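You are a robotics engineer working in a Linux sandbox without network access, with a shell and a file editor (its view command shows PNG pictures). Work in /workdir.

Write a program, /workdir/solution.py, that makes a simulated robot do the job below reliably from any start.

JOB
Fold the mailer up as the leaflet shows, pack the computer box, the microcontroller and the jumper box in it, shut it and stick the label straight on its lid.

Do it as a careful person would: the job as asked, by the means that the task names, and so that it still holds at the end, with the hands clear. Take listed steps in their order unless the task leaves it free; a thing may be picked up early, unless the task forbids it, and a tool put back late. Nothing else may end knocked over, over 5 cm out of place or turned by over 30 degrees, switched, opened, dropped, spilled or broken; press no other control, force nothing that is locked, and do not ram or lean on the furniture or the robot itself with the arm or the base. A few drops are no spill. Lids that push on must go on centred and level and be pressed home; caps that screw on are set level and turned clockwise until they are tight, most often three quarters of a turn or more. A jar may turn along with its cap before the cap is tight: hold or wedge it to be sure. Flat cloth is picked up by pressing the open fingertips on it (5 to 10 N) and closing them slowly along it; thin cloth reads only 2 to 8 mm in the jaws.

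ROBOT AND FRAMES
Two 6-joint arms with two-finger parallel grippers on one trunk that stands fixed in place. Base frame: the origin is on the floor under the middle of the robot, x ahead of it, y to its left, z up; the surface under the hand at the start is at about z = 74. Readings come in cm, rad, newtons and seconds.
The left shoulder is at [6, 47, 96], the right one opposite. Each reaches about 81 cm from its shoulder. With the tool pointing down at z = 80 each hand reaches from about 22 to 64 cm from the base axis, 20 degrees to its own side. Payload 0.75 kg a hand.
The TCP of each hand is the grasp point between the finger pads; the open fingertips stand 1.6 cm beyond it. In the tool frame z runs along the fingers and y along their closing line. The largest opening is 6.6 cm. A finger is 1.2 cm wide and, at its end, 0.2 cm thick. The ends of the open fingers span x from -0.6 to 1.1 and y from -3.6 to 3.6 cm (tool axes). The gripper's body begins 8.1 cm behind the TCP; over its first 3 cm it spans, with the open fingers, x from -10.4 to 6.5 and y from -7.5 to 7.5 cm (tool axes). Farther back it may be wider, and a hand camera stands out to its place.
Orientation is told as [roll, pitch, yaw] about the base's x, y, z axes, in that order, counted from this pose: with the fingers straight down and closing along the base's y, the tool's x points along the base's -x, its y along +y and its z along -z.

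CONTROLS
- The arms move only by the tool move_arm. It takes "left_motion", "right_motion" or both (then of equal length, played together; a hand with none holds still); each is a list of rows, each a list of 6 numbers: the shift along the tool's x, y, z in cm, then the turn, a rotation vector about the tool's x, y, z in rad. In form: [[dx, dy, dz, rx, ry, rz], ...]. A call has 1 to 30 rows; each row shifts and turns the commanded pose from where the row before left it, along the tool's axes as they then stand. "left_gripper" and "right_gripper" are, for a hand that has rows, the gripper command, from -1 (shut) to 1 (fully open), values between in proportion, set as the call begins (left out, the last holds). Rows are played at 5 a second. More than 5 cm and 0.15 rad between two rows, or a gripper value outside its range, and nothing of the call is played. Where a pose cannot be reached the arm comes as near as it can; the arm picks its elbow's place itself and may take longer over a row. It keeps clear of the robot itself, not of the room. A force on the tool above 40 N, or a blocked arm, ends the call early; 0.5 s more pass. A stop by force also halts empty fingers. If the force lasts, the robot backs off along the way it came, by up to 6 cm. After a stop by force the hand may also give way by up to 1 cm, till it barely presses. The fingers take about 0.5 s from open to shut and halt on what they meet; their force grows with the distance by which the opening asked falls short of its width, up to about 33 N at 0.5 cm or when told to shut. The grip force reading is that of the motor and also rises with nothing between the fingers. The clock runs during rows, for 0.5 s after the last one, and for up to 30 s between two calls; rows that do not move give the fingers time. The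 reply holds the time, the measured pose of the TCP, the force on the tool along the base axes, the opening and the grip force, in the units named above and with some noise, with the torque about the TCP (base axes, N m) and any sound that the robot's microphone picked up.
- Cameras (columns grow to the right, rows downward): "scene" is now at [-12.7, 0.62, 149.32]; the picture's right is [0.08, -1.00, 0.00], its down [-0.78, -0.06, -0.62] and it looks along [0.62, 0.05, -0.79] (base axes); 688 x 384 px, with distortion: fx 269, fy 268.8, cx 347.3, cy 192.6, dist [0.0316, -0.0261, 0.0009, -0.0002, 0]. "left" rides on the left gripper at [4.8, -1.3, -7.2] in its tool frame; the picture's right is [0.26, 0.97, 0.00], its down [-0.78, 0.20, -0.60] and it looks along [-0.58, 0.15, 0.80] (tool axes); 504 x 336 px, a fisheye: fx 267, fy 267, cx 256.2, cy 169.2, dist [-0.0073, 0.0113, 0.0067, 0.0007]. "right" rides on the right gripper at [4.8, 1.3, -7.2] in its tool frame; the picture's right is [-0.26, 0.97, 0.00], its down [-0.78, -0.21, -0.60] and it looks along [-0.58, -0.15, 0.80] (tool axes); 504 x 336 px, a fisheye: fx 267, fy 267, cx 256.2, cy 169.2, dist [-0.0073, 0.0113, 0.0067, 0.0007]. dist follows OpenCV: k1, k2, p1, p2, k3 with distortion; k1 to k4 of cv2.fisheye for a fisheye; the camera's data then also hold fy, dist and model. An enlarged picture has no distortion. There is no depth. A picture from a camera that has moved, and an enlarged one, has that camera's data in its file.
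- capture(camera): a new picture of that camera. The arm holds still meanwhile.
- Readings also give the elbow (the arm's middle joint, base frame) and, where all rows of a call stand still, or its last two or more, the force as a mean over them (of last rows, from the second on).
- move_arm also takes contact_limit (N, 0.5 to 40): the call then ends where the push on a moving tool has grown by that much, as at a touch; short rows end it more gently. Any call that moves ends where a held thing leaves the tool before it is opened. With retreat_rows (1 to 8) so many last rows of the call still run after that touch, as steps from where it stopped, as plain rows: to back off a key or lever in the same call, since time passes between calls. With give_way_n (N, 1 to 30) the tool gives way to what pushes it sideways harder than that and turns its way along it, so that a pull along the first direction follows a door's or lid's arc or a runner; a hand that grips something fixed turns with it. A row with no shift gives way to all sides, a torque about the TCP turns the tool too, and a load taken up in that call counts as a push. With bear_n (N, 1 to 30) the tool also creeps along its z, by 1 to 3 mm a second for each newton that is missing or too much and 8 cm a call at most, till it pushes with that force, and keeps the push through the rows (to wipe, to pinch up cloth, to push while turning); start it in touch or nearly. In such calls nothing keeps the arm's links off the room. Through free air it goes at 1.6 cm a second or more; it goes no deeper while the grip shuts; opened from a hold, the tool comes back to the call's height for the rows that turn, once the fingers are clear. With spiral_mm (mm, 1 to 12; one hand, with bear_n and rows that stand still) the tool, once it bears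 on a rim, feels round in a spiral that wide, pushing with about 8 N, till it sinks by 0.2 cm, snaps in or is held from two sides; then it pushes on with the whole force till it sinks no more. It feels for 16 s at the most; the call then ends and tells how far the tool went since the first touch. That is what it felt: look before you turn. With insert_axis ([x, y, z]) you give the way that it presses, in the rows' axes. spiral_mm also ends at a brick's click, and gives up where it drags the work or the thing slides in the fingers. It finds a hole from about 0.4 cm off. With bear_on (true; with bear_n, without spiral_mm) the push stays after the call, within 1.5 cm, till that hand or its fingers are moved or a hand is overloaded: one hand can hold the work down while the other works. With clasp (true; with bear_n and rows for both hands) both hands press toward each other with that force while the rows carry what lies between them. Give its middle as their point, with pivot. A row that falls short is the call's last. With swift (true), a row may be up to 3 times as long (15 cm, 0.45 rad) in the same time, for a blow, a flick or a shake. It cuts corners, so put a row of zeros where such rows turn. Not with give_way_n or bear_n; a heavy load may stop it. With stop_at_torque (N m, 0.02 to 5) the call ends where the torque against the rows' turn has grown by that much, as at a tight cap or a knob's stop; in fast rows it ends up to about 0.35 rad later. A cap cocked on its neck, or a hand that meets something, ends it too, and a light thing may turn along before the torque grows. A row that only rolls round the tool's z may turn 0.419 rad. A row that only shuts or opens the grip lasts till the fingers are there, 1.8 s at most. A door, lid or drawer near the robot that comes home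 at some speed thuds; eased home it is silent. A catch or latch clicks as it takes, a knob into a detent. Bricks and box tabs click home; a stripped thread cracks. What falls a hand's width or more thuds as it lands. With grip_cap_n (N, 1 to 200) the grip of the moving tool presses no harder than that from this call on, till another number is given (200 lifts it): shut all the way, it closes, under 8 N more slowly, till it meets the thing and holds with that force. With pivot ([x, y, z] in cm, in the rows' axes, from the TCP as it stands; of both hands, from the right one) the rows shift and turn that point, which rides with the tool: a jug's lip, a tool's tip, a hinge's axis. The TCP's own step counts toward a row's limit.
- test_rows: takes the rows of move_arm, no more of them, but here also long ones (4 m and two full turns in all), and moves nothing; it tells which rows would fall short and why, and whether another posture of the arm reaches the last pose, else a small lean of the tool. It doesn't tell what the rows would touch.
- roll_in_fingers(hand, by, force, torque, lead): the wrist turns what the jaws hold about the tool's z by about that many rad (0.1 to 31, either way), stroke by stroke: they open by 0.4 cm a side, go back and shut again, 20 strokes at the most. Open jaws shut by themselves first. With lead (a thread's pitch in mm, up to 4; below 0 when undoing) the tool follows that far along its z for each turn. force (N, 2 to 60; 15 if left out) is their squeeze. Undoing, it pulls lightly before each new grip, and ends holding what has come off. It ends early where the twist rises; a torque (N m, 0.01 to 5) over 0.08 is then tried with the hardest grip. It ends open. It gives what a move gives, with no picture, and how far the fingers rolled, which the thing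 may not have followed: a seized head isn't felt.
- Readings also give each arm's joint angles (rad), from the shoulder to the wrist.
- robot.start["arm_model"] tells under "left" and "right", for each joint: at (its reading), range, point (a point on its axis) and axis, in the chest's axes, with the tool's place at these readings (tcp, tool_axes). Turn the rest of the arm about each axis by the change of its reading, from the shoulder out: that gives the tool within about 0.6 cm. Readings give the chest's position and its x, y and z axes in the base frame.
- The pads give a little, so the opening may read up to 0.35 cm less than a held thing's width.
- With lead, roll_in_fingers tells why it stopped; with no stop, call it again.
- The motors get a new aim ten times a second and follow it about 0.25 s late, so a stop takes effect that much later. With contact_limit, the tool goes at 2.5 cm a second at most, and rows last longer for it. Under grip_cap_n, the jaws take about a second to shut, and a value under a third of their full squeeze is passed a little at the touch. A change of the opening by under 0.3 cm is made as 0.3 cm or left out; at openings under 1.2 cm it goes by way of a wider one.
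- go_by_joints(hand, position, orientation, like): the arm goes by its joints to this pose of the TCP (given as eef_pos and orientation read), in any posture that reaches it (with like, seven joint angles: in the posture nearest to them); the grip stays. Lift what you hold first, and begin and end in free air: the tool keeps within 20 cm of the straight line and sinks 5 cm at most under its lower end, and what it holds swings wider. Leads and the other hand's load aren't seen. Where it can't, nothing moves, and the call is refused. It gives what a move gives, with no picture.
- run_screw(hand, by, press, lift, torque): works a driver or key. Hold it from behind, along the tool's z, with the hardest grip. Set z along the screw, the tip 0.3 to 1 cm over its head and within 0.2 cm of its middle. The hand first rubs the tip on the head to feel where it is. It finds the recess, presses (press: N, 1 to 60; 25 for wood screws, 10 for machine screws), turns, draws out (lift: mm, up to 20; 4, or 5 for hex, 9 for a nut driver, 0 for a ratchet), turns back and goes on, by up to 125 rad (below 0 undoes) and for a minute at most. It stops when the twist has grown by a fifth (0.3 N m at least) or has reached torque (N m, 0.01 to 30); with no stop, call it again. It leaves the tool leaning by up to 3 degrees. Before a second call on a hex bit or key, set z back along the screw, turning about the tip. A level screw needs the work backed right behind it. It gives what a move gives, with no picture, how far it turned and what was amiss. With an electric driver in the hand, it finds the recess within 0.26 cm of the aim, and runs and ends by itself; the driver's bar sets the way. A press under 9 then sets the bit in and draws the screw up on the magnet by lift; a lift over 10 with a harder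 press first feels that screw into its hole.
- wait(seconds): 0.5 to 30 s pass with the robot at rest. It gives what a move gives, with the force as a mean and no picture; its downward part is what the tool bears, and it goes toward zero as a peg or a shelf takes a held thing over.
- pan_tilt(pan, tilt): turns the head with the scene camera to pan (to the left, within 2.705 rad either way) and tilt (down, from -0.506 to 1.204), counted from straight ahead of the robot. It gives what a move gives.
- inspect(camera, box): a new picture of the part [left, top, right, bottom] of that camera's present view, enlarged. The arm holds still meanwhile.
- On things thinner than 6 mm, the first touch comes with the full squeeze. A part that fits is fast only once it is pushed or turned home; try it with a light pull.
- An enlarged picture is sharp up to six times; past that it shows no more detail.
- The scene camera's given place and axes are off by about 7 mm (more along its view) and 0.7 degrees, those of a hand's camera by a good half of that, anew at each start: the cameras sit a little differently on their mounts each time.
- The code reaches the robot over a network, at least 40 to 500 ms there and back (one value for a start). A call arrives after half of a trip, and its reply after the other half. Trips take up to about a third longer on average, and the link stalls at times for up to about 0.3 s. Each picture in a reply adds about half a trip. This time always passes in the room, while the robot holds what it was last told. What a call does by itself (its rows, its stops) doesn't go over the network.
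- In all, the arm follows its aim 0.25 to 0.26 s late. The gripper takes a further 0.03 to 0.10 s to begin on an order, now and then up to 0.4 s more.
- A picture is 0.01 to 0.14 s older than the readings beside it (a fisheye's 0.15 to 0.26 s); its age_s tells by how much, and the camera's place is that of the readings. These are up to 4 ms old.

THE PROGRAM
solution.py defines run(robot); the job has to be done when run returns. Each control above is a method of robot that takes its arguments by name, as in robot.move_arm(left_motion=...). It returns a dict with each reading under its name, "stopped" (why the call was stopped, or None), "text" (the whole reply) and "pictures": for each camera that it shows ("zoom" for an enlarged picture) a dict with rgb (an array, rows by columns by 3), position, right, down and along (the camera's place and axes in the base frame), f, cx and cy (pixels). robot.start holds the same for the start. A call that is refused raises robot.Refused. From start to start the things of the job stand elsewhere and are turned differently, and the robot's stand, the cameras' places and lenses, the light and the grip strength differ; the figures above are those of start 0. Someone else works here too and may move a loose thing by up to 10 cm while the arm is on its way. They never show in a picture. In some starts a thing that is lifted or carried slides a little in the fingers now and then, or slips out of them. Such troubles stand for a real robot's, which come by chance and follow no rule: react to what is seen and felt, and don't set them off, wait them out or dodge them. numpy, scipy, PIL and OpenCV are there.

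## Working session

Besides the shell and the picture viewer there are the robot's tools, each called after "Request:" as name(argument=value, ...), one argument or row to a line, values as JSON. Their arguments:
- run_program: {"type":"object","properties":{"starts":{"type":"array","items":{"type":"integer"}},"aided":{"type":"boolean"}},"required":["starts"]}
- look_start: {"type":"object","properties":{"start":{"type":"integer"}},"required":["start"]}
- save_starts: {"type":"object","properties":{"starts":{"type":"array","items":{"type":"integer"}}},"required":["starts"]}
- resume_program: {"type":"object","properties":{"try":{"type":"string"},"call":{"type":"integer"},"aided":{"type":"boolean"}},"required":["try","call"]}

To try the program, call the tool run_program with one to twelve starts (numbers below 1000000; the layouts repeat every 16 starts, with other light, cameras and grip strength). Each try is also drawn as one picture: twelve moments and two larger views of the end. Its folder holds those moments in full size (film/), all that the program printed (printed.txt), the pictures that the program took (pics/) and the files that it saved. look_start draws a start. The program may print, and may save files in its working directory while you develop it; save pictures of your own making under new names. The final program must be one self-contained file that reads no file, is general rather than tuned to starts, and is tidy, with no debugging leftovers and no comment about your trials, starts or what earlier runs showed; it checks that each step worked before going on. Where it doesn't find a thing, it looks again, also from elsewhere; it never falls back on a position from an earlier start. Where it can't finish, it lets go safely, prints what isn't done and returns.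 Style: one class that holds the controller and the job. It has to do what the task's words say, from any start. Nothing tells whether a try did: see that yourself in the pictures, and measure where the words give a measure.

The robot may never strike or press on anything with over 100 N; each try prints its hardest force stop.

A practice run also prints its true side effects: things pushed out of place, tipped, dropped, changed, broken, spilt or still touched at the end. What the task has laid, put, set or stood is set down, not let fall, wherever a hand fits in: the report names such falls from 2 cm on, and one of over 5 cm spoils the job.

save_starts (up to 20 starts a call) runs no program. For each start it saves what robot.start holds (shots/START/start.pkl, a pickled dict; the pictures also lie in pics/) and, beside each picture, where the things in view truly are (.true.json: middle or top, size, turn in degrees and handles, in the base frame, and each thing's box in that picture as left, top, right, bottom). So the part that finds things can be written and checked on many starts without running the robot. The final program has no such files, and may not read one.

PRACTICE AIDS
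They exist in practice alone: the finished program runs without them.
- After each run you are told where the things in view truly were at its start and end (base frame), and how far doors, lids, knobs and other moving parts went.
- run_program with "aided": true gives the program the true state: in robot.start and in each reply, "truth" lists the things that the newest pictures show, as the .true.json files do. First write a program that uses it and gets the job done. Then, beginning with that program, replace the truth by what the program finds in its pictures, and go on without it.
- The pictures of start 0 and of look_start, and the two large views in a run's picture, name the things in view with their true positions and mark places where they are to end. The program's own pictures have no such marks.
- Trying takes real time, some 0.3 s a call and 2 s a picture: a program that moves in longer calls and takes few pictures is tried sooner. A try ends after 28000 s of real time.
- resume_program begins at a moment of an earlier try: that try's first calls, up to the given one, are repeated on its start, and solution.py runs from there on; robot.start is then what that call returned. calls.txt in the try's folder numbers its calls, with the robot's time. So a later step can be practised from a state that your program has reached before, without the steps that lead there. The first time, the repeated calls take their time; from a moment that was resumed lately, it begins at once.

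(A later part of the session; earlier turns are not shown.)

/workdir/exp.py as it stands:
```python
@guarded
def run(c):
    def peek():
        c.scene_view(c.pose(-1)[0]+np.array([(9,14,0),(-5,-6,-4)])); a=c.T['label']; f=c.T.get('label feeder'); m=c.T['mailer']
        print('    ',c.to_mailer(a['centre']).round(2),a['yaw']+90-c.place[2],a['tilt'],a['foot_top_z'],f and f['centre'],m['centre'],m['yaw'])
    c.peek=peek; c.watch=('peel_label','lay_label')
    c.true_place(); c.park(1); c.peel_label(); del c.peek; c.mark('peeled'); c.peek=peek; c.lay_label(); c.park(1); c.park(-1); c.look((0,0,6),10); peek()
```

View /workdir/tmp/b.png

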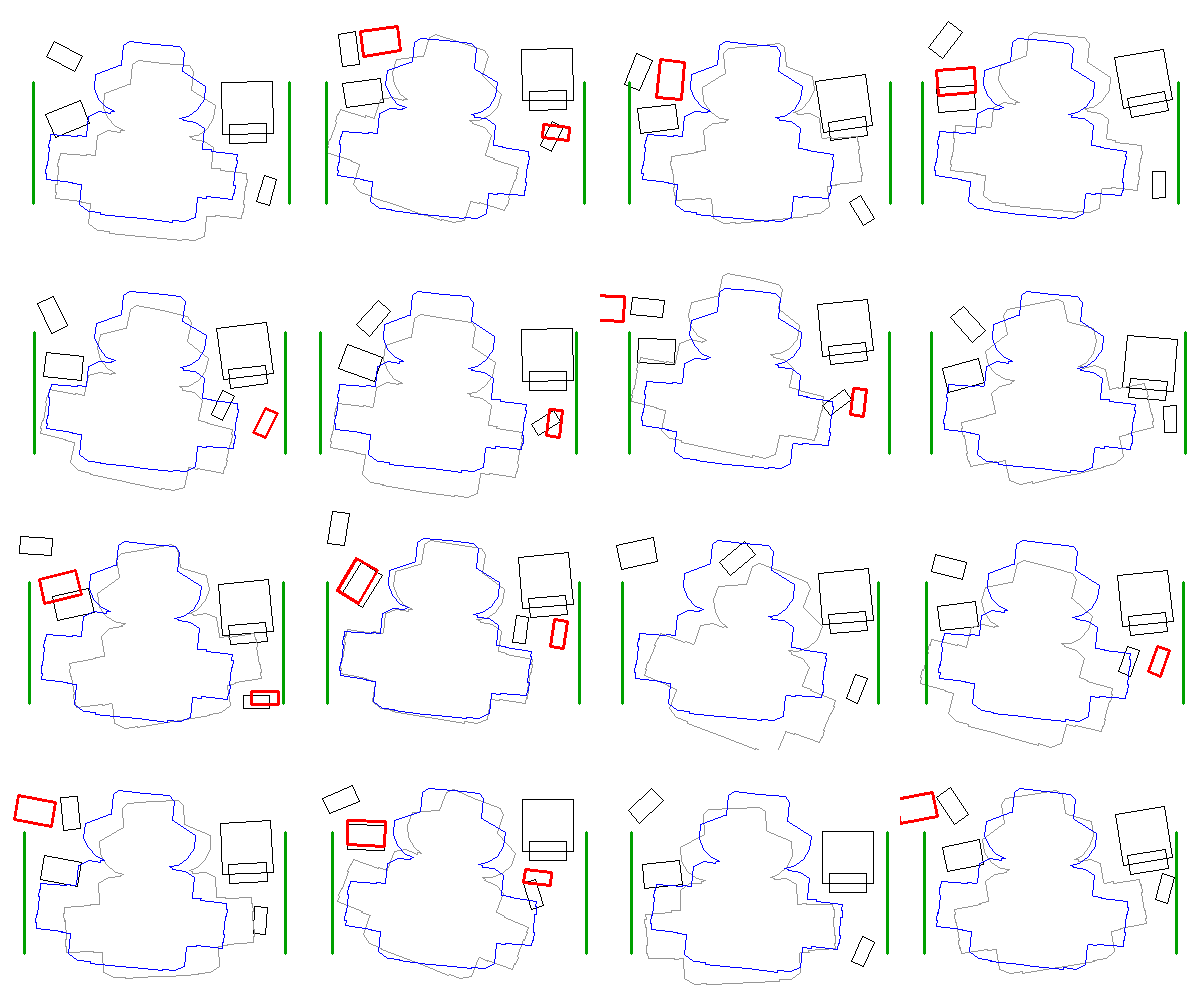

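```bash
cd /workdir; ls; wc -l src/*.py dev.py exp.py; cat src/a_head.py
```

```text
an1.py
an2.py
an3.py
an4.py
an5.py
an6.py
an7.py
an8.py
an9.py
build.py
chk.py
dev.py
dev_old.py
exp.py
fake.py
lib0.py
load.py
log.txt
lr.sh
mont.py
off1.py
pics
runs
shots
solution.py
src
start0
t1.py
t10.py
t11.py
t12.py
t13.py
t14.py
t15.py
t16.py
t17.py
t18.py
t19.py
t2.py
t20.py
t21.py
t22.py
t3.py
t4.py
t5.py
t6.py
t7.py
t8.py
t9.py
tmp
top.py
vis0.py
  179 src/a_head.py
  229 src/b_arm.py
  139 src/b_room.py
  222 src/c_see.py
  147 src/d_survey.py
   66 src/e_place.py
  192 src/f_fold.py
   66 src/g_pack.py
   80 src/h_shut.py
   72 src/i_label.py
  153 src/j_job.py
    4 src/z_run.py
   69 dev.py
    7 exp.py
 1625 total
"""Fold a mailer, pack three boxes in it, shut it and label it.

Lengths are in cm, angles in degrees unless they are joint angles. The mailer's frame has its origin on the table under
the middle of the base, x toward the lid and y to the left. A hand is named by its side: +1 is left, -1 is right.
"""
import itertools
import re

import cv2
import numpy as np
from scipy.ndimage import map_coordinates
from scipy.optimize import least_squares
from scipy.spatial.transform import Rotation

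LEFT, RIGHT = 1, -1
BACK, FRONT = 1, -1
NAME = {LEFT: 'left', RIGHT: 'right'}
TABLE = 74.0
JOINTS = [0, 1, 3, 4, 5, 6]
DOWN = np.diag([-1.0, 1.0, -1.0])
TIP = np.array([0.25, 0.0, 1.6])
UP = np.array([0.0, 0.0, 1.0])
STIFFNESS = np.array([80.0, 190, 260, 130, 100, 50])
HAND_PARTS = [((-3.2, -7.6, -10), (2, 7.6, -7.7)), ((2, -2.7, -9.6), (6.4, 2.7, -7.3)),
              ((-10.4, -2.6, -14), (-4, 2.6, -10)), ((-4, -2.6, -22), (2.5, 2.6, -10))]
DECK = (-50, -60, 77.2), (17.8, 60, 83.2)
HAND_ROOM = [(-10, 12.3, 8, 17.8), (-8, 8.5, 8, 25), (-7.5, 7.5, -25.3, -8), (-9.5, 10, -17, -8)]
MAT_LOAD = [(0, 1.2), (3.5, 3.2), (10.3, 7.2)]
TINTS = {'card': ((1, 0, -1), 0.13), 'computer box': ((-1, 0, 1), 0.09), 'microcontroller': ((0.7, -1.4, 0.7), 0.09),
         'jumper box': ((-0.35, 1.35, -1), 0.135), 'mat': ((-0.7, 1.4, -0.7), 0.08)}
GRID = np.stack(np.meshgrid(np.arange(-10, 85, 0.5), np.arange(-70, 70, 0.5), indexing='ij'), -1)
SIZES = {'computer box': (8.8, 5.7, 1.7), 'jumper box': (7.6, 4.0, 1.6), 'microcontroller': (6.2, 3.0, 1.6),
         'feeder': (12.0, 11.8, 7.5), 'label': (8.8, 4.4, 0.0)}
SLOTS = {'computer box': (0.4, 2.2, 0.3, 6), 'microcontroller': (0.4, -3.6, 0.3, -6), 'jumper box': (0.4, 1.8, 2.0, 0)}
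ITEMS = list(SLOTS)
GRIP_HEIGHT = 0.6
LABEL_GRIP, LABEL_PLACE = (-1.3, -3.4, 15), (0.0, -2.05)

CARD = 0.3
RIM = 6.6
HALF_OUTLINE = [(-11.97, 1.6), (-11.97, 8.5), (-11.65, 8.5), (-11.65, 11.4), (-10.3, 13.65), (-5.85, 13.65), (-5.6, 13.7),
                (-5.6, 15.8), (-5.35, 15.8), (-5.2, 21.95), (-3.9, 21.95), (-3.9, 22.2), (-2.1, 22.2), (-2.1, 21.95),
                (2.1, 21.95), (2.1, 22.2), (3.9, 22.2), (3.9, 21.95), (5.2, 21.95), (5.35, 15.8), (5.6, 15.8), (5.6, 13.7),
                (5.85, 13.65), (10.3, 13.65), (11.65, 11.4), (11.65, 8.5), (11.97, 8.5), (12.2, 7.64), (12.8, 9.7),
                (14.6, 11.7), (17.0, 13.0), (20.2, 13.0), (22.8, 7.64), (23.0, 7.2), (27.5, 7.2), (28.6, 6.0), (28.6, 0.0)]
OUTLINE = np.array(HALF_OUTLINE + [(x, -y) for x, y in HALF_OUTLINE[::-1]])


def panel_tree():
    """For each panel of the blank: its parent, a point on its crease, the axis it folds about and its corners when flat."""
    def span(x0, x1, y0, y1):
        return [(x0, y0), (x1, y0), (x1, y1), (x0, y1)]

    tree = {'base': (None, (0, 0), (0, 0), span(-5.67, 5.67, -8.83, 8.83))}
    for end in (BACK, FRONT):
        tree['wall', end] = 'base', (5.67 * end, 0), (0, -end), span(5.67 * end, 11.97 * end, -8.5, 8.5)
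    tree['lid'] = ('wall', BACK), (11.97, 0), (0, -1), span(11.97, 23.0, -7.64, 7.64)
    tree['tuck'] = 'lid', (23.0, 0), (0, -1), [(23.0, -7.2), (27.5, -7.2), (28.6, -6.0), (28.6, 6.0), (27.5, 7.2), (23.0, 7.2)]
    for h in NAME:
        for end in (BACK, FRONT):
            ear = [(5.85, 8.5), (11.65, 8.5), (11.65, 11.4), (10.3, 13.65), (5.85, 13.65)]
            tree['ear', end, h] = ('wall', end), (0, 8.5 * h), (h, 0), [(x * end, y * h) for x, y in ear]
        tree['outer', h] = 'base', (0, 8.83 * h), (h, 0), span(-5.6, 5.6, 8.83 * h, 15.13 * h)
        tree['top', h] = ('outer', h), (0, 15.13 * h), (h, 0), span(-5.6, 5.6, 15.13 * h, 15.83 * h)
        tree['inner', h] = ('top', h), (0, 15.83 * h), (h, 0), span(-5.3, 5.3, 15.83 * h, 21.95 * h)
        wing = [(12.2, 7.64), (22.8, 7.64), (20.2, 13.0), (17.0, 13.0), (14.6, 11.7), (12.8, 9.7)]
        tree['wing', h] = 'lid', (0, 7.64 * h), (h, 0), [(x, y * h) for x, y in wing]
    return tree


PANELS = panel_tree()


def vec(*values):
    return np.array(values, float)


def unit(v):
    return np.asarray(v, float) / np.linalg.norm(v)


def rot(v):
    return cv2.Rodrigues(np.asarray(v, float))[0]


def rotvec(R):
    return cv2.Rodrigues(np.asarray(R, float))[0].ravel() if np.trace(R) > -0.9 else Rotation.from_matrix(R).as_rotvec()


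def about(axis, degrees):
    return rot(np.eye(3)['xyz'.index(axis)] * np.radians(degrees))


def sind(degrees):
    return np.sin(np.radians(degrees))


def cosd(degrees):
    return np.cos(np.radians(degrees))


def lean(azimuth, tilt, roll=0):
    """Tool axes with the fingers leaning toward an azimuth. At roll 0 they close level, the camera on the lower side."""
    return about('z', azimuth) @ about('y', -tilt) @ DOWN @ about('z', roll)


def folded(panel, points, angles):
    """Where points of a panel, given as on the flat blank with their height over it, lie when the creases have these angles."""
    points = np.array(points, float)
    while panel != 'base':
        parent, hinge, axis, _ = PANELS[panel]
        hinge = vec(*hinge, CARD / 2)
        points = (points - hinge) @ rot(vec(*axis, 0) * np.radians(angles.get(panel, 0))).T + hinge
        panel = parent
    return points


def slabs(angles):
    """The corners of every panel, under and upper face, in the mailer's frame."""
    return [folded(panel, [(x, y, z) for x, y in PANELS[panel][3] for z in (0, CARD)], angles) for panel in PANELS]


def corners(name, pose):
    """The corners of a thing whose underside's middle lies at a pose (x, y, z, yaw), those of its underside first."""
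    box = np.array([(x, y, z) for z in (0, 2) for x, y in ((1, 1), (-1, 1), (-1, -1), (1, -1))]) * SIZES[name] / 2
    return box @ about('z', pose[3]).T + pose[:3]


def project(cam, points):
    X = (np.atleast_2d(points) - cam['position']) @ cam['axes']
    if cam['fisheye']:
        r = np.hypot(X[:, 0], X[:, 1]) + 1e-9
        t = np.arctan2(r, X[:, 2])
        xy = X[:, :2] * (t * np.polyval([*cam['dist'][::-1], 1], t * t) / r)[:, None]
    else:
        k1, k2, p1, p2, k3 = cam['dist']
        x, y = (X[:, :2] / np.maximum(X[:, 2:], 1e-3)).T
        r = np.minimum(x * x + y * y, 3)
        g = 1 + r * (k1 + r * (k2 + r * k3))
        xy = np.c_[x * g + 2 * p1 * x * y + p2 * (r + 2 * x * x), y * g + p1 * (r + 2 * y * y) + 2 * p2 * x * y]
    return xy * cam['focus'] + cam['centre']


def shifted(cam, change, pivot=None):
    """The camera, turned about a pivot (itself by default) by change[3:] and shifted by change[:3]."""
    R = rot(change[3:6])
    pivot = cam['position'] if pivot is None else pivot
    return dict(cam, position=pivot + R @ (cam['position'] - pivot) + change[:3], axes=R @ cam['axes'])


def sample(image, pixels):
    return map_coordinates(image, [pixels[..., 1], pixels[..., 0]], order=1, mode='nearest')


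class Setback(Exception):
    """A step that did not work out."""


class MailerJob:
    def __init__(self, robot):
        self.robot = robot
        self.reading = dict(robot.start)
        self.chain = {h: self.read_chain(h) for h in NAME}
        self.offset = {h: np.zeros(6) for h in NAME}
        self.mount = {h: np.zeros(6) for h in NAME}
        self.scene_error = np.zeros(6)
        self.play = {h: np.zeros(6) for h in NAME}
        self.command, self.goal = {}, {}
        for h in NAME:
            self.resync(h)
        self.scene = None
        self.place, self.work_place = vec(0, 0, 0), None
        self.angles = {}
        self.things = {}
        self.table = {}
        self.strip = -99, 99
        self.card_levels = None
        self.label_grip = vec(*LABEL_GRIP)
        self.clicks = 0
```

```bash
cd /workdir; cat src/b_arm.py src/b_room.py
```

```text
    # ---- arms ----

    def call(self, control, **arguments):
        reply = getattr(self.robot, control)(**arguments)
        self.reading.update(reply)
        self.clicks += sum(line.count('click') for line in reply.get('text', '').splitlines() if line.startswith('heard'))
        return reply

    def read_chain(self, h):
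        model, chest = self.reading['arm_model'][NAME[h]], vec(*self.reading['chest position'])
        u, _, w = np.linalg.svd(np.array(model['tool_axes']).T)
        return dict(at=np.array(model['at'])[JOINTS], range=np.array(model['range'])[JOINTS], tcp=model['tcp'] + chest,
                    point=np.array(model['point'])[JOINTS] + chest, axis=[unit(model['axis'][j]) for j in JOINTS], R=u @ w)

    def forward(self, h, q):
        """TCP, tool axes, joint places and joint axes at these joint angles."""
        chain, R, t, places, axes = self.chain[h], np.eye(3), np.zeros(3), np.empty((6, 3)), np.empty((6, 3))
        for j in range(6):
            places[j], axes[j] = R @ chain['point'][j] + t, R @ chain['axis'][j]
            R = R @ rot(chain['axis'][j] * (q[j] - chain['at'][j]))
            t = places[j] - R @ chain['point'][j]
        return R @ chain['tcp'] + t, R @ chain['R'], places, axes

    def inverse(self, h, p, R, q):
        """The joint angles near q that bring the tool to a pose, or None."""
        low, high = (self.chain[h]['range'] + self.offset[h][:, None] + [0.04, -0.04]).T
        for _ in range(60):
            here, axes_here, places, axes = self.forward(h, q)
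            miss = np.r_[p - here, 20 * rotvec(R @ axes_here.T)]
            if miss @ miss < 1e-4:
                break
            J = np.r_[np.cross(axes, here - places).T, 20 * axes.T]
            step = np.linalg.solve(J.T @ J + 0.3 * np.eye(6), J.T @ miss)
            q = np.clip(q + step * min(1, 0.4 / np.abs(step).max()), low, high)
        return q if miss @ miss < 0.01 else None

    def posture(self, h, p, R, bend=1):
        """Joint angles for a pose, with the wrist bent the usual way (1) or the other (-1), or None."""
        chain = self.chain[h]
        wrist = p - 20 * R[:, 2] - chain['point'][1]
        if np.linalg.norm(wrist) > 59.5:
            return None
        q = vec(np.arctan2(-h * wrist[1], wrist[0]), 0.4, 1.6, 0, 1, 0)
        for _ in range(6):
            _, _, places, axes = self.forward(h, q)
            J = np.cross(axes[:3], places[4] - places[:3]).T
            q[:3] += np.clip(np.linalg.solve(J.T @ J + np.eye(3), J.T @ (p - 20 * R[:, 2] - places[4])), -0.5, 0.5)
        _, _, places, axes = self.forward(h, q)
        forearm = unit(places[4] - places[3])
        hinge = bend * np.cross(forearm, R[:, 2])
        q[3] = np.arctan2(np.cross(axes[4], hinge) @ axes[3], axes[4] @ hinge)
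        q[4] = bend * np.arccos(np.clip(forearm @ R[:, 2], -1, 1))
        _, now, _, axes = self.forward(h, q)
        q[5] = rotvec(R @ now.T) @ axes[5]
        return self.inverse(h, p, R, q)

    def joints(self, h):
        return np.array(self.reading[NAME[h] + '_joint angles'])[JOINTS] + self.offset[h]

    def pose(self, h):
        return self.forward(h, self.joints(h))[:2]

    def force(self, h):
        return vec(*self.reading[NAME[h] + '_contact_force'])

    def width(self, h):
        return self.reading[NAME[h] + '_grip_width']

    def resync(self, h):
        """Take the measured pose as the commanded one, as the robot does after a stop."""
        turn = Rotation.from_euler('xyz', self.reading[NAME[h] + '_orientation']).as_matrix()
        self.command[h] = vec(*self.reading[NAME[h] + '_eef_pos']), turn @ DOWN
        self.goal[h] = self.joints(h), np.zeros(3)

    def anchor(self, h):
        """With the hand at rest in free air, work back from where it is to what it has been commanded."""
        self.goal[h] = self.joints(h), np.zeros(3)
        self.command[h] = self.order(h, *self.goal[h])

    def order(self, h, q, push):
        """The pose to command so that the soft joints come to rest at q while the tool pushes with a force."""
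        p, _, places, axes = self.forward(h, q)
        weight = np.zeros(6)
        for mass, middle, count in ((0.8, (places[1] + places[2]) / 2, 2), (0.85, (places[2] + places[4]) / 2, 3),
                                    (0.95, (places[4] + p) / 2, 6)):
            weight[:count] += mass * 0.0981 * (np.cross(middle - places[:count], [0, 0, -1]) * axes[:count]).sum(1)
        sag = weight * vec(0, 2.45, 2.55, 2.5, 12, 0)
        friction = vec(5.5, 0, 0, 3.3, 3, 5.5) + np.abs(weight) * vec(0, 1.68, 2.25, 0, 0, 0)
        load = np.cross(axes, p - places) @ push / 100
        return self.forward(h, q - self.offset[h] + (friction * self.play[h] - sag) / 1000 + load / STIFFNESS)[:2]

    @staticmethod
    def spot(point, R, push=(0, 0, 0), by=TIP):
        """A waypoint that brings the tool's point `by` to a point and pushes with a force."""
        return point - R @ by, R, vec(*push), by

    def way(self, point, R, push=(0, 0, 0), by=TIP):
        """The same with point, axes and push in the mailer's frame."""
        turn = about('z', self.place[2])
        return self.spot(self.to_world(point), turn @ R, turn @ vec(*push), by)

    def goal_way(self, h, shift=0):
        """A waypoint where a hand was last sent, or beside that."""
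        p, R, _, _ = self.forward(h, self.goal[h][0])
        return p + shift, R, np.zeros(3), TIP

    def to_world(self, points, place=None):
        x, y, yaw = self.place if place is None else place
        return np.asarray(points, float) @ about('z', yaw).T + (x, y, TABLE)

    def to_mailer(self, points):
        return (np.asarray(points, float) - (*self.place[:2], TABLE)) @ about('z', self.place[2])

    def tip(self, h, by=TIP):
        p, R = self.pose(h)
        return self.to_mailer(p + R @ by)

    def move(self, ways, speed=12, turn=0.6, rest=0, **options):
        """Lead the hands through their waypoints on straight lines; the hands keep step with each other."""
        ways = {h: w if isinstance(w, list) else [w] for h, w in ways.items()}
        paths = {h: [self.goal[h]] for h in ways}
        for i in range(max(map(len, ways.values()))):
            legs = {}
            for h, w in ways.items():
                (p, R, _, _), (goal, axes, push, by) = self.forward(h, paths[h][-1][0]), w[min(i, len(w) - 1)]
                legs[h] = p + R @ by, goal + axes @ by, R, rotvec(R.T @ axes), paths[h][-1][1], push, by
            count = max(max(np.linalg.norm(b - a) / speed, np.linalg.norm(swing) / turn, np.linalg.norm(g - f) / 25)
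                        for a, b, _, swing, f, g, _ in legs.values())
            count = max(1, int(np.ceil(5 * count - 0.05)))
            for h, (a, b, R, swing, f, g, by) in legs.items():
                for t in np.arange(1, count + 1) / count:
                    axes = R @ rot(swing * t)
                    q = self.inverse(h, a + (b - a) * t - axes @ by, axes, paths[h][-1][0])
                    if q is None:
                        raise Setback(f'the {NAME[h]} hand cannot reach {(a + (b - a) * t).round(1)}')
                    paths[h].append((q, f + (g - f) * t))
        return self.run_paths({h: path[1:] + path[-1:] * rest for h, path in paths.items()}, **options)

    def swing(self, targets, rest=0, **options):
        """Bring the hands through lists of joint angles in free air, every joint at an even pace."""
        paths = {h: [self.goal[h][0]] for h in targets}
        for stage in zip(*targets.values()):
            count = 1
            for h, q in zip(targets, stage):
                poses = [self.forward(h, a) for a in np.linspace(paths[h][-1], q, 9)]
                count = max(count, np.abs(q - paths[h][-1]).max() / 0.2)
                for (p, R, _, _), (p2, R2, _, _) in zip(poses, poses[1:]):
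                    count = max(count, 8 * np.linalg.norm(p2 - p) / 4.2, 8 * np.linalg.norm(rotvec(R.T @ R2)) / 0.14)
            for h, q in zip(targets, stage):
                paths[h] += list(np.linspace(paths[h][-1], q, int(np.ceil(count)) + 1)[1:])
        return self.run_paths({h: [(q, np.zeros(3)) for q in path[1:] + path[-1:] * rest] for h, path in paths.items()}, **options)

    def past_straight_wrist(self, h, ways):
        """Joint angles for waypoints that may lead close by the wrist's straight position, where its roll would whip round.

        There the wrist bends right through to the other side; the fingertip keeps to its way and the axes give a little."""
        start, plain = self.goal[h][0], [self.posture(h, p, R) for p, R, _, _ in ways]
        last = self.posture(h, *ways[-1][:2], -1)
        if all(q is not None for q in plain):
            wrist = np.array([start] + plain)[:, 3:5]
            if last is None or wrist[:, 1].min() > 0.24 and np.abs(np.diff(wrist[:, 0])).max() < 1:
                return plain
        if last is None:
            raise Setback(f'the {NAME[h]} hand cannot reach {ways[-1][0].round(1)}')
        found = []
        for (p, R, _, by), guess in zip(ways, np.linspace(start, last, len(ways) + 1)[1:]):
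            def misses(q):
                here, axes, _, _ = self.forward(h, q)
                return np.r_[here + axes @ by - p - R @ by, rotvec(R.T @ axes), 0.35 * (q[3] - guess[3])]

            found.append(least_squares(misses, guess, max_nfev=12).x)
        return found

    def glide(self, h, q, push, rows=3, rest=0, **options):
        """Go to joint angles and a push at an even pace."""
        (start, before), rows = self.goal[h], max(rows, int(np.abs(q - self.goal[h][0]).max() / 0.12) + 1)
        steps = [(start + (q - start) * t, before + (push - before) * t) for t in np.arange(1, rows + 1) / rows]
        return self.run_paths({h: steps + steps[-1:] * rest}, **options)

    def lean_on(self, pushes):
        """Let hands that touch something stay where they are and push with these forces (in the mailer's frame)."""
        turn = about('z', self.place[2])
        return self.run_paths({h: [(self.joints(h), self.goal[h][1] * (1 - t) + t * turn @ push) for t in (0.35, 0.7, 1, 1)]
                               for h, push in pushes.items()})

    def run_paths(self, paths, grip=None, carrying=False, **options):
        """Play lists of (joint angles, push) as rows. Returns whether they ran to their end."""
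        for first in range(0, len(next(iter(paths.values()))), 30):
            arguments = {NAME[h] + '_gripper': float(np.clip(width / 3.3 - 1, -1, 1)) for h, width in (grip or {}).items()}
            for h, path in paths.items():
                rows, (p, R) = [], self.command[h]
                for q, push in path[first:first + 30]:
                    self.play[h] = np.clip(self.play[h] + (q - self.goal[h][0]) / 0.002, -1, 1)
                    self.goal[h] = q, push
                    target, axes = self.order(h, q, push)
                    shift, swing = R.T @ (target - p), rotvec(R.T @ axes)
                    shift *= min(1, 4.9 / (np.linalg.norm(shift) + 1e-9))
                    swing *= min(1, 0.148 / (np.linalg.norm(swing) + 1e-9))
                    rows.append([*map(float, shift), *map(float, swing)])
                    p, R = p + R @ shift, R @ rot(swing)
                arguments[NAME[h] + '_motion'], self.command[h] = rows, (p, R)
            reply = self.call('move_arm', **arguments, **options)
            if reply['stopped']:
                holds = {h: self.goal[h] for h in NAME if h not in paths}
                for h in NAME:
                    self.resync(h)
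                if carrying or 'left the tool' not in reply['stopped']:
                    return False
                done = first + int(re.search(r'row (\d+)', reply['stopped']).group(1)) - 1
                paths = {h: path[done:] for h, path in paths.items()}
                count = len(next(iter(paths.values())))
                return self.run_paths({**paths, **{h: [goal] * count for h, goal in holds.items()}}, grip, **options)
            if 'out of reach' in reply['text']:
                for h in paths:
                    self.anchor(h)
                return False
        return True

    def jump(self, h, p, R, bend=1):
        """Go by the robot's own joint motion, which can flip the wrist and makes the commanded pose exactly known."""
        q = self.posture(h, p, R, bend)
        if q is None:
            raise Setback(f'the {NAME[h]} hand cannot reach {p.round(1)}')
        p, R = self.forward(h, q - self.offset[h])[:2]
        self.call('go_by_joints', hand=NAME[h], position=p.tolist(), like=np.insert(q - self.offset[h], 2, 0).tolist(),
                  orientation=Rotation.from_matrix(R @ DOWN).as_euler('xyz').tolist())
        self.resync(h)
        self.command[h] = p, R

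    # ---- keeping clear ----

    @staticmethod
    def hand_points(width):
        """Points that fill the hand, in its own frame."""
        parts = [np.mgrid[tuple(slice(a, b, (int((b - a) / 2) + 2) * 1j) for a, b in zip(*part))].reshape(3, -1).T
                 for part in HAND_PARTS]
        for z in np.linspace(1.6, -7.7, 9):
            t = min(1, (1.6 - z) / 6.9)
            parts.append([(x, side * (width / 2 + y), z) for x in (-0.15 - 2.65 * t, 0.4, 0.9 + 1.9 * t)
                          for y in (0.45 * t, 0.25 + 2.75 * t) for side in (1, -1)])
        return np.concatenate(parts)

    def solids(self, h, mailer=True):
        """What a hand has to keep clear of, as blocks: their middles, axes and half sizes."""
        def block(low, high, origin=0, axes=np.eye(3)):
            return origin + axes @ np.add(low, high) / 2, axes, np.subtract(high, low) / 2

        blocks = [block(*DECK), block((19, -99, 60), (99, 99, TABLE)), block((62.5, -99, TABLE), (99, 99, TABLE + 3))]
        for name, (x, y, z, yaw) in self.things.items():
            size = vec(*SIZES[name])
            blocks.append(block(size * [-0.5, -0.5, 0], size * [0.5, 0.5, 1], vec(x, y, z), about('z', yaw)))
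        blocks += [block((28, -150, TABLE), (60, self.strip[0] - inset, TABLE + height)) for inset, height in MAT_LOAD]
        blocks.append(block((25, self.strip[1], TABLE), (53, 150, TABLE + 2)))
        if mailer:
            for panel, (_, _, _, corners) in PANELS.items():
                origin, *units = self.to_world(folded(panel, np.r_[[[0, 0, 0]], np.eye(3)], self.angles))
                blocks.append(block((*np.min(corners, 0), 0), (*np.max(corners, 0), CARD), origin, (units - origin).T))
            p, R, places, _ = self.forward(-h, self.goal[-h][0])
            reach = self.width(-h) / 2
            fingers = [((-2.8, -reach - 3, -7.7), (2.8, reach + 3, -3)), ((-1.6, -reach - 1.6, -3), (1.6, reach + 1.6, 1.6))]
            blocks += [block(*part, p, R) for part in HAND_PARTS + fingers]
            blocks += [block([-3] * 3, [3] * 3, point) for point in np.linspace(places[2], places[4], 6)]
        return [np.array(column) for column in zip(*blocks)]

    def gaps(self, h, q, points, solids):
        """The distance of the hand and forearm from each block."""
        p, R, places, _ = self.forward(h, q)
        middles, axes, halves = solids
        world = np.r_[points @ R.T + p, np.linspace(places[2], places[4], 8)]
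        out = np.abs((world - middles[:, None]) @ axes) - halves[:, None]
        distance = np.linalg.norm(np.maximum(out, 0), axis=2) + np.minimum(out.max(2), 0)
        distance[:, -8:] -= 3.5
        return distance.min(1)

    def clearance(self, h, ways, width=0, mailer=False):
        """How far the hand, but for its fingertips, keeps from everything at these waypoints; -inf if one is out of reach."""
        postures = [self.posture(h, p, R) for p, R, _, _ in ways]
        if any(q is None or abs(q[4]) < 0.15 for q in postures) or np.abs(np.diff(postures, axis=0)).max() > 2:
            return -np.inf
        solids, points = self.solids(h, mailer), self.hand_points(width)
        gaps = np.min([self.gaps(h, q, points[points[:, 2] < -1.5] if mailer else points, solids) for q in postures], axis=0)
        gaps[0] -= 0.7
        return np.delete(gaps, 1).min()

    def choose(self, h, options, width=0, margin=2.0, mailer=False):
        """Of several lists of waypoints, the index of the first that is in reach and clear, else of the clearest."""
        scores = []
        for ways in options:
            scores.append(self.clearance(h, ways, width, mailer))
            if scores[-1] >= margin:
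                break
        if max(scores) == -np.inf:
            raise Setback(f'the {NAME[h]} hand cannot reach {options[0][0][0].round(1)}')
        return int(np.argmax(scores))

    def route(self, h, target, points):
        """Joint angles to pass on a clear way to the target."""
        solids, start = self.solids(h), self.goal[h][0]
        needed = np.minimum(np.minimum(self.gaps(h, start, points, solids), self.gaps(h, target, points, solids)), 2.7) - 0.3

        def slack(a, b):
            count = 3 + int(np.abs(b - a).max() / 0.07)
            return min((self.gaps(h, q, points, solids) - needed).min() for q in np.linspace(a, b, count))

        def detours(q):
            p, R, _, _ = self.forward(h, q)
            shifts = [vec(0, 0, 6), -7 * R[:, 2], vec(0, 7 * h, 7), vec(0, 0, 13), vec(0, 13 * h, 5), vec(-3, 14 * h, 14)]
            found = [self.inverse(h, p + shift, R, q) for shift in shifts]
            return [(q, 9)] + [(a, slack(q, a)) for a in found if a is not None]

        best = slack(start, target), [target]
        if best[0] < 0:
            pairs = [(i + j, a, b, min(s, t)) for i, (a, s) in enumerate(detours(start)) for j, (b, t) in enumerate(detours(target))]
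            for _, a, b, ends in sorted(pairs, key=lambda pair: pair[0])[1:]:
                if ends > best[0] and best[0] < 0:
                    stops = [q for q in (a, b) if q is not start and q is not target]
                    best = max(best, (min(ends, slack(a, b)), stops + [target]), key=lambda found: found[0])
        return best[1]

    def travel(self, h, way, grip=None, bend=1, load=None):
        """Take a hand through free air to a waypoint, round whatever stands between."""
        target = self.posture(h, *way[:2], bend)
        if target is None:
            raise Setback(f'the {NAME[h]} hand cannot reach {way[0].round(1)}')
        points = self.hand_points(max(self.width(h), grip or 0))
        if load is not None:
            points = np.r_[points, load]
        if not self.swing({h: self.route(h, target, points)}, rest=1, grip=None if grip is None else {h: grip},
                          carrying=load is not None) and load is None:
            self.jump(h, self.pose(h)[0] + 3 * UP, self.pose(h)[1], bend)
            self.swing({h: self.route(h, target, points)}, rest=1)
        (p, R), (p2, R2, _, _) = self.pose(h), self.forward(h, target)
        miss = np.linalg.norm(p - p2) + 5 * np.linalg.norm(rotvec(R.T @ R2))
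        if miss > 3 and load is None:
            raise Setback(f'the {NAME[h]} hand did not get to {way[0].round(1)}')
        if miss > 0.45:
            self.anchor(h)
            self.swing({h: [target]}, rest=1)

    def park(self, h, out=29):
        """Take a hand out of the scene camera's view of the mailer."""
        p = vec(32, self.place[1] / 2 + out * h, TABLE + 19)
        if np.linalg.norm(self.pose(h)[0] - p) > 3:
            self.travel(h, (p, lean(-90 * h, 10, -90 * h)))

    def pin(self, h, options, width=0, force=15, height=CARD):
        """Hold the mailer down with the fingertips; options are pairs of a point and tool axes."""
        index = self.choose(h, [[self.way((*point, height + up), R) for up in (-2.5, 5)] for point, R in options], width)
        point, R = options[index]
        low = height + 0.5 * abs(R[2, 0]) + 0.25 * abs(R[2, 1])
        for _ in range(3):
            self.travel(h, self.way((*point, height + 3.5), R), width)
            free = self.force(h)[2]
            self.move({h: self.way((*point, low + 1), R)})
            self.move({h: self.way((*point, low), R, -4 * UP)}, speed=4, rest=1)
            self.lean_on({h: -force * UP})
            if not self.reading['stopped'] and self.force(h)[2] - free > force / 2:
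                return
            low = self.tip(h)[2] - (0 if self.reading['stopped'] else 0.4)
            self.unpin(h)
        raise Setback('the mailer could not be held down')

    def unpin(self, h, *shifts):
        """Take the weight off, lift the hand and go on by these shifts in the mailer's frame."""
        self.lean_on({h: 0 * UP})
        tip, R = self.tip(h), about('z', -self.place[2]) @ self.pose(h)[1]
        self.move({h: [self.way(tip + shift, R) for shift in shifts or [3.5 * UP]]}, speed=15)
```

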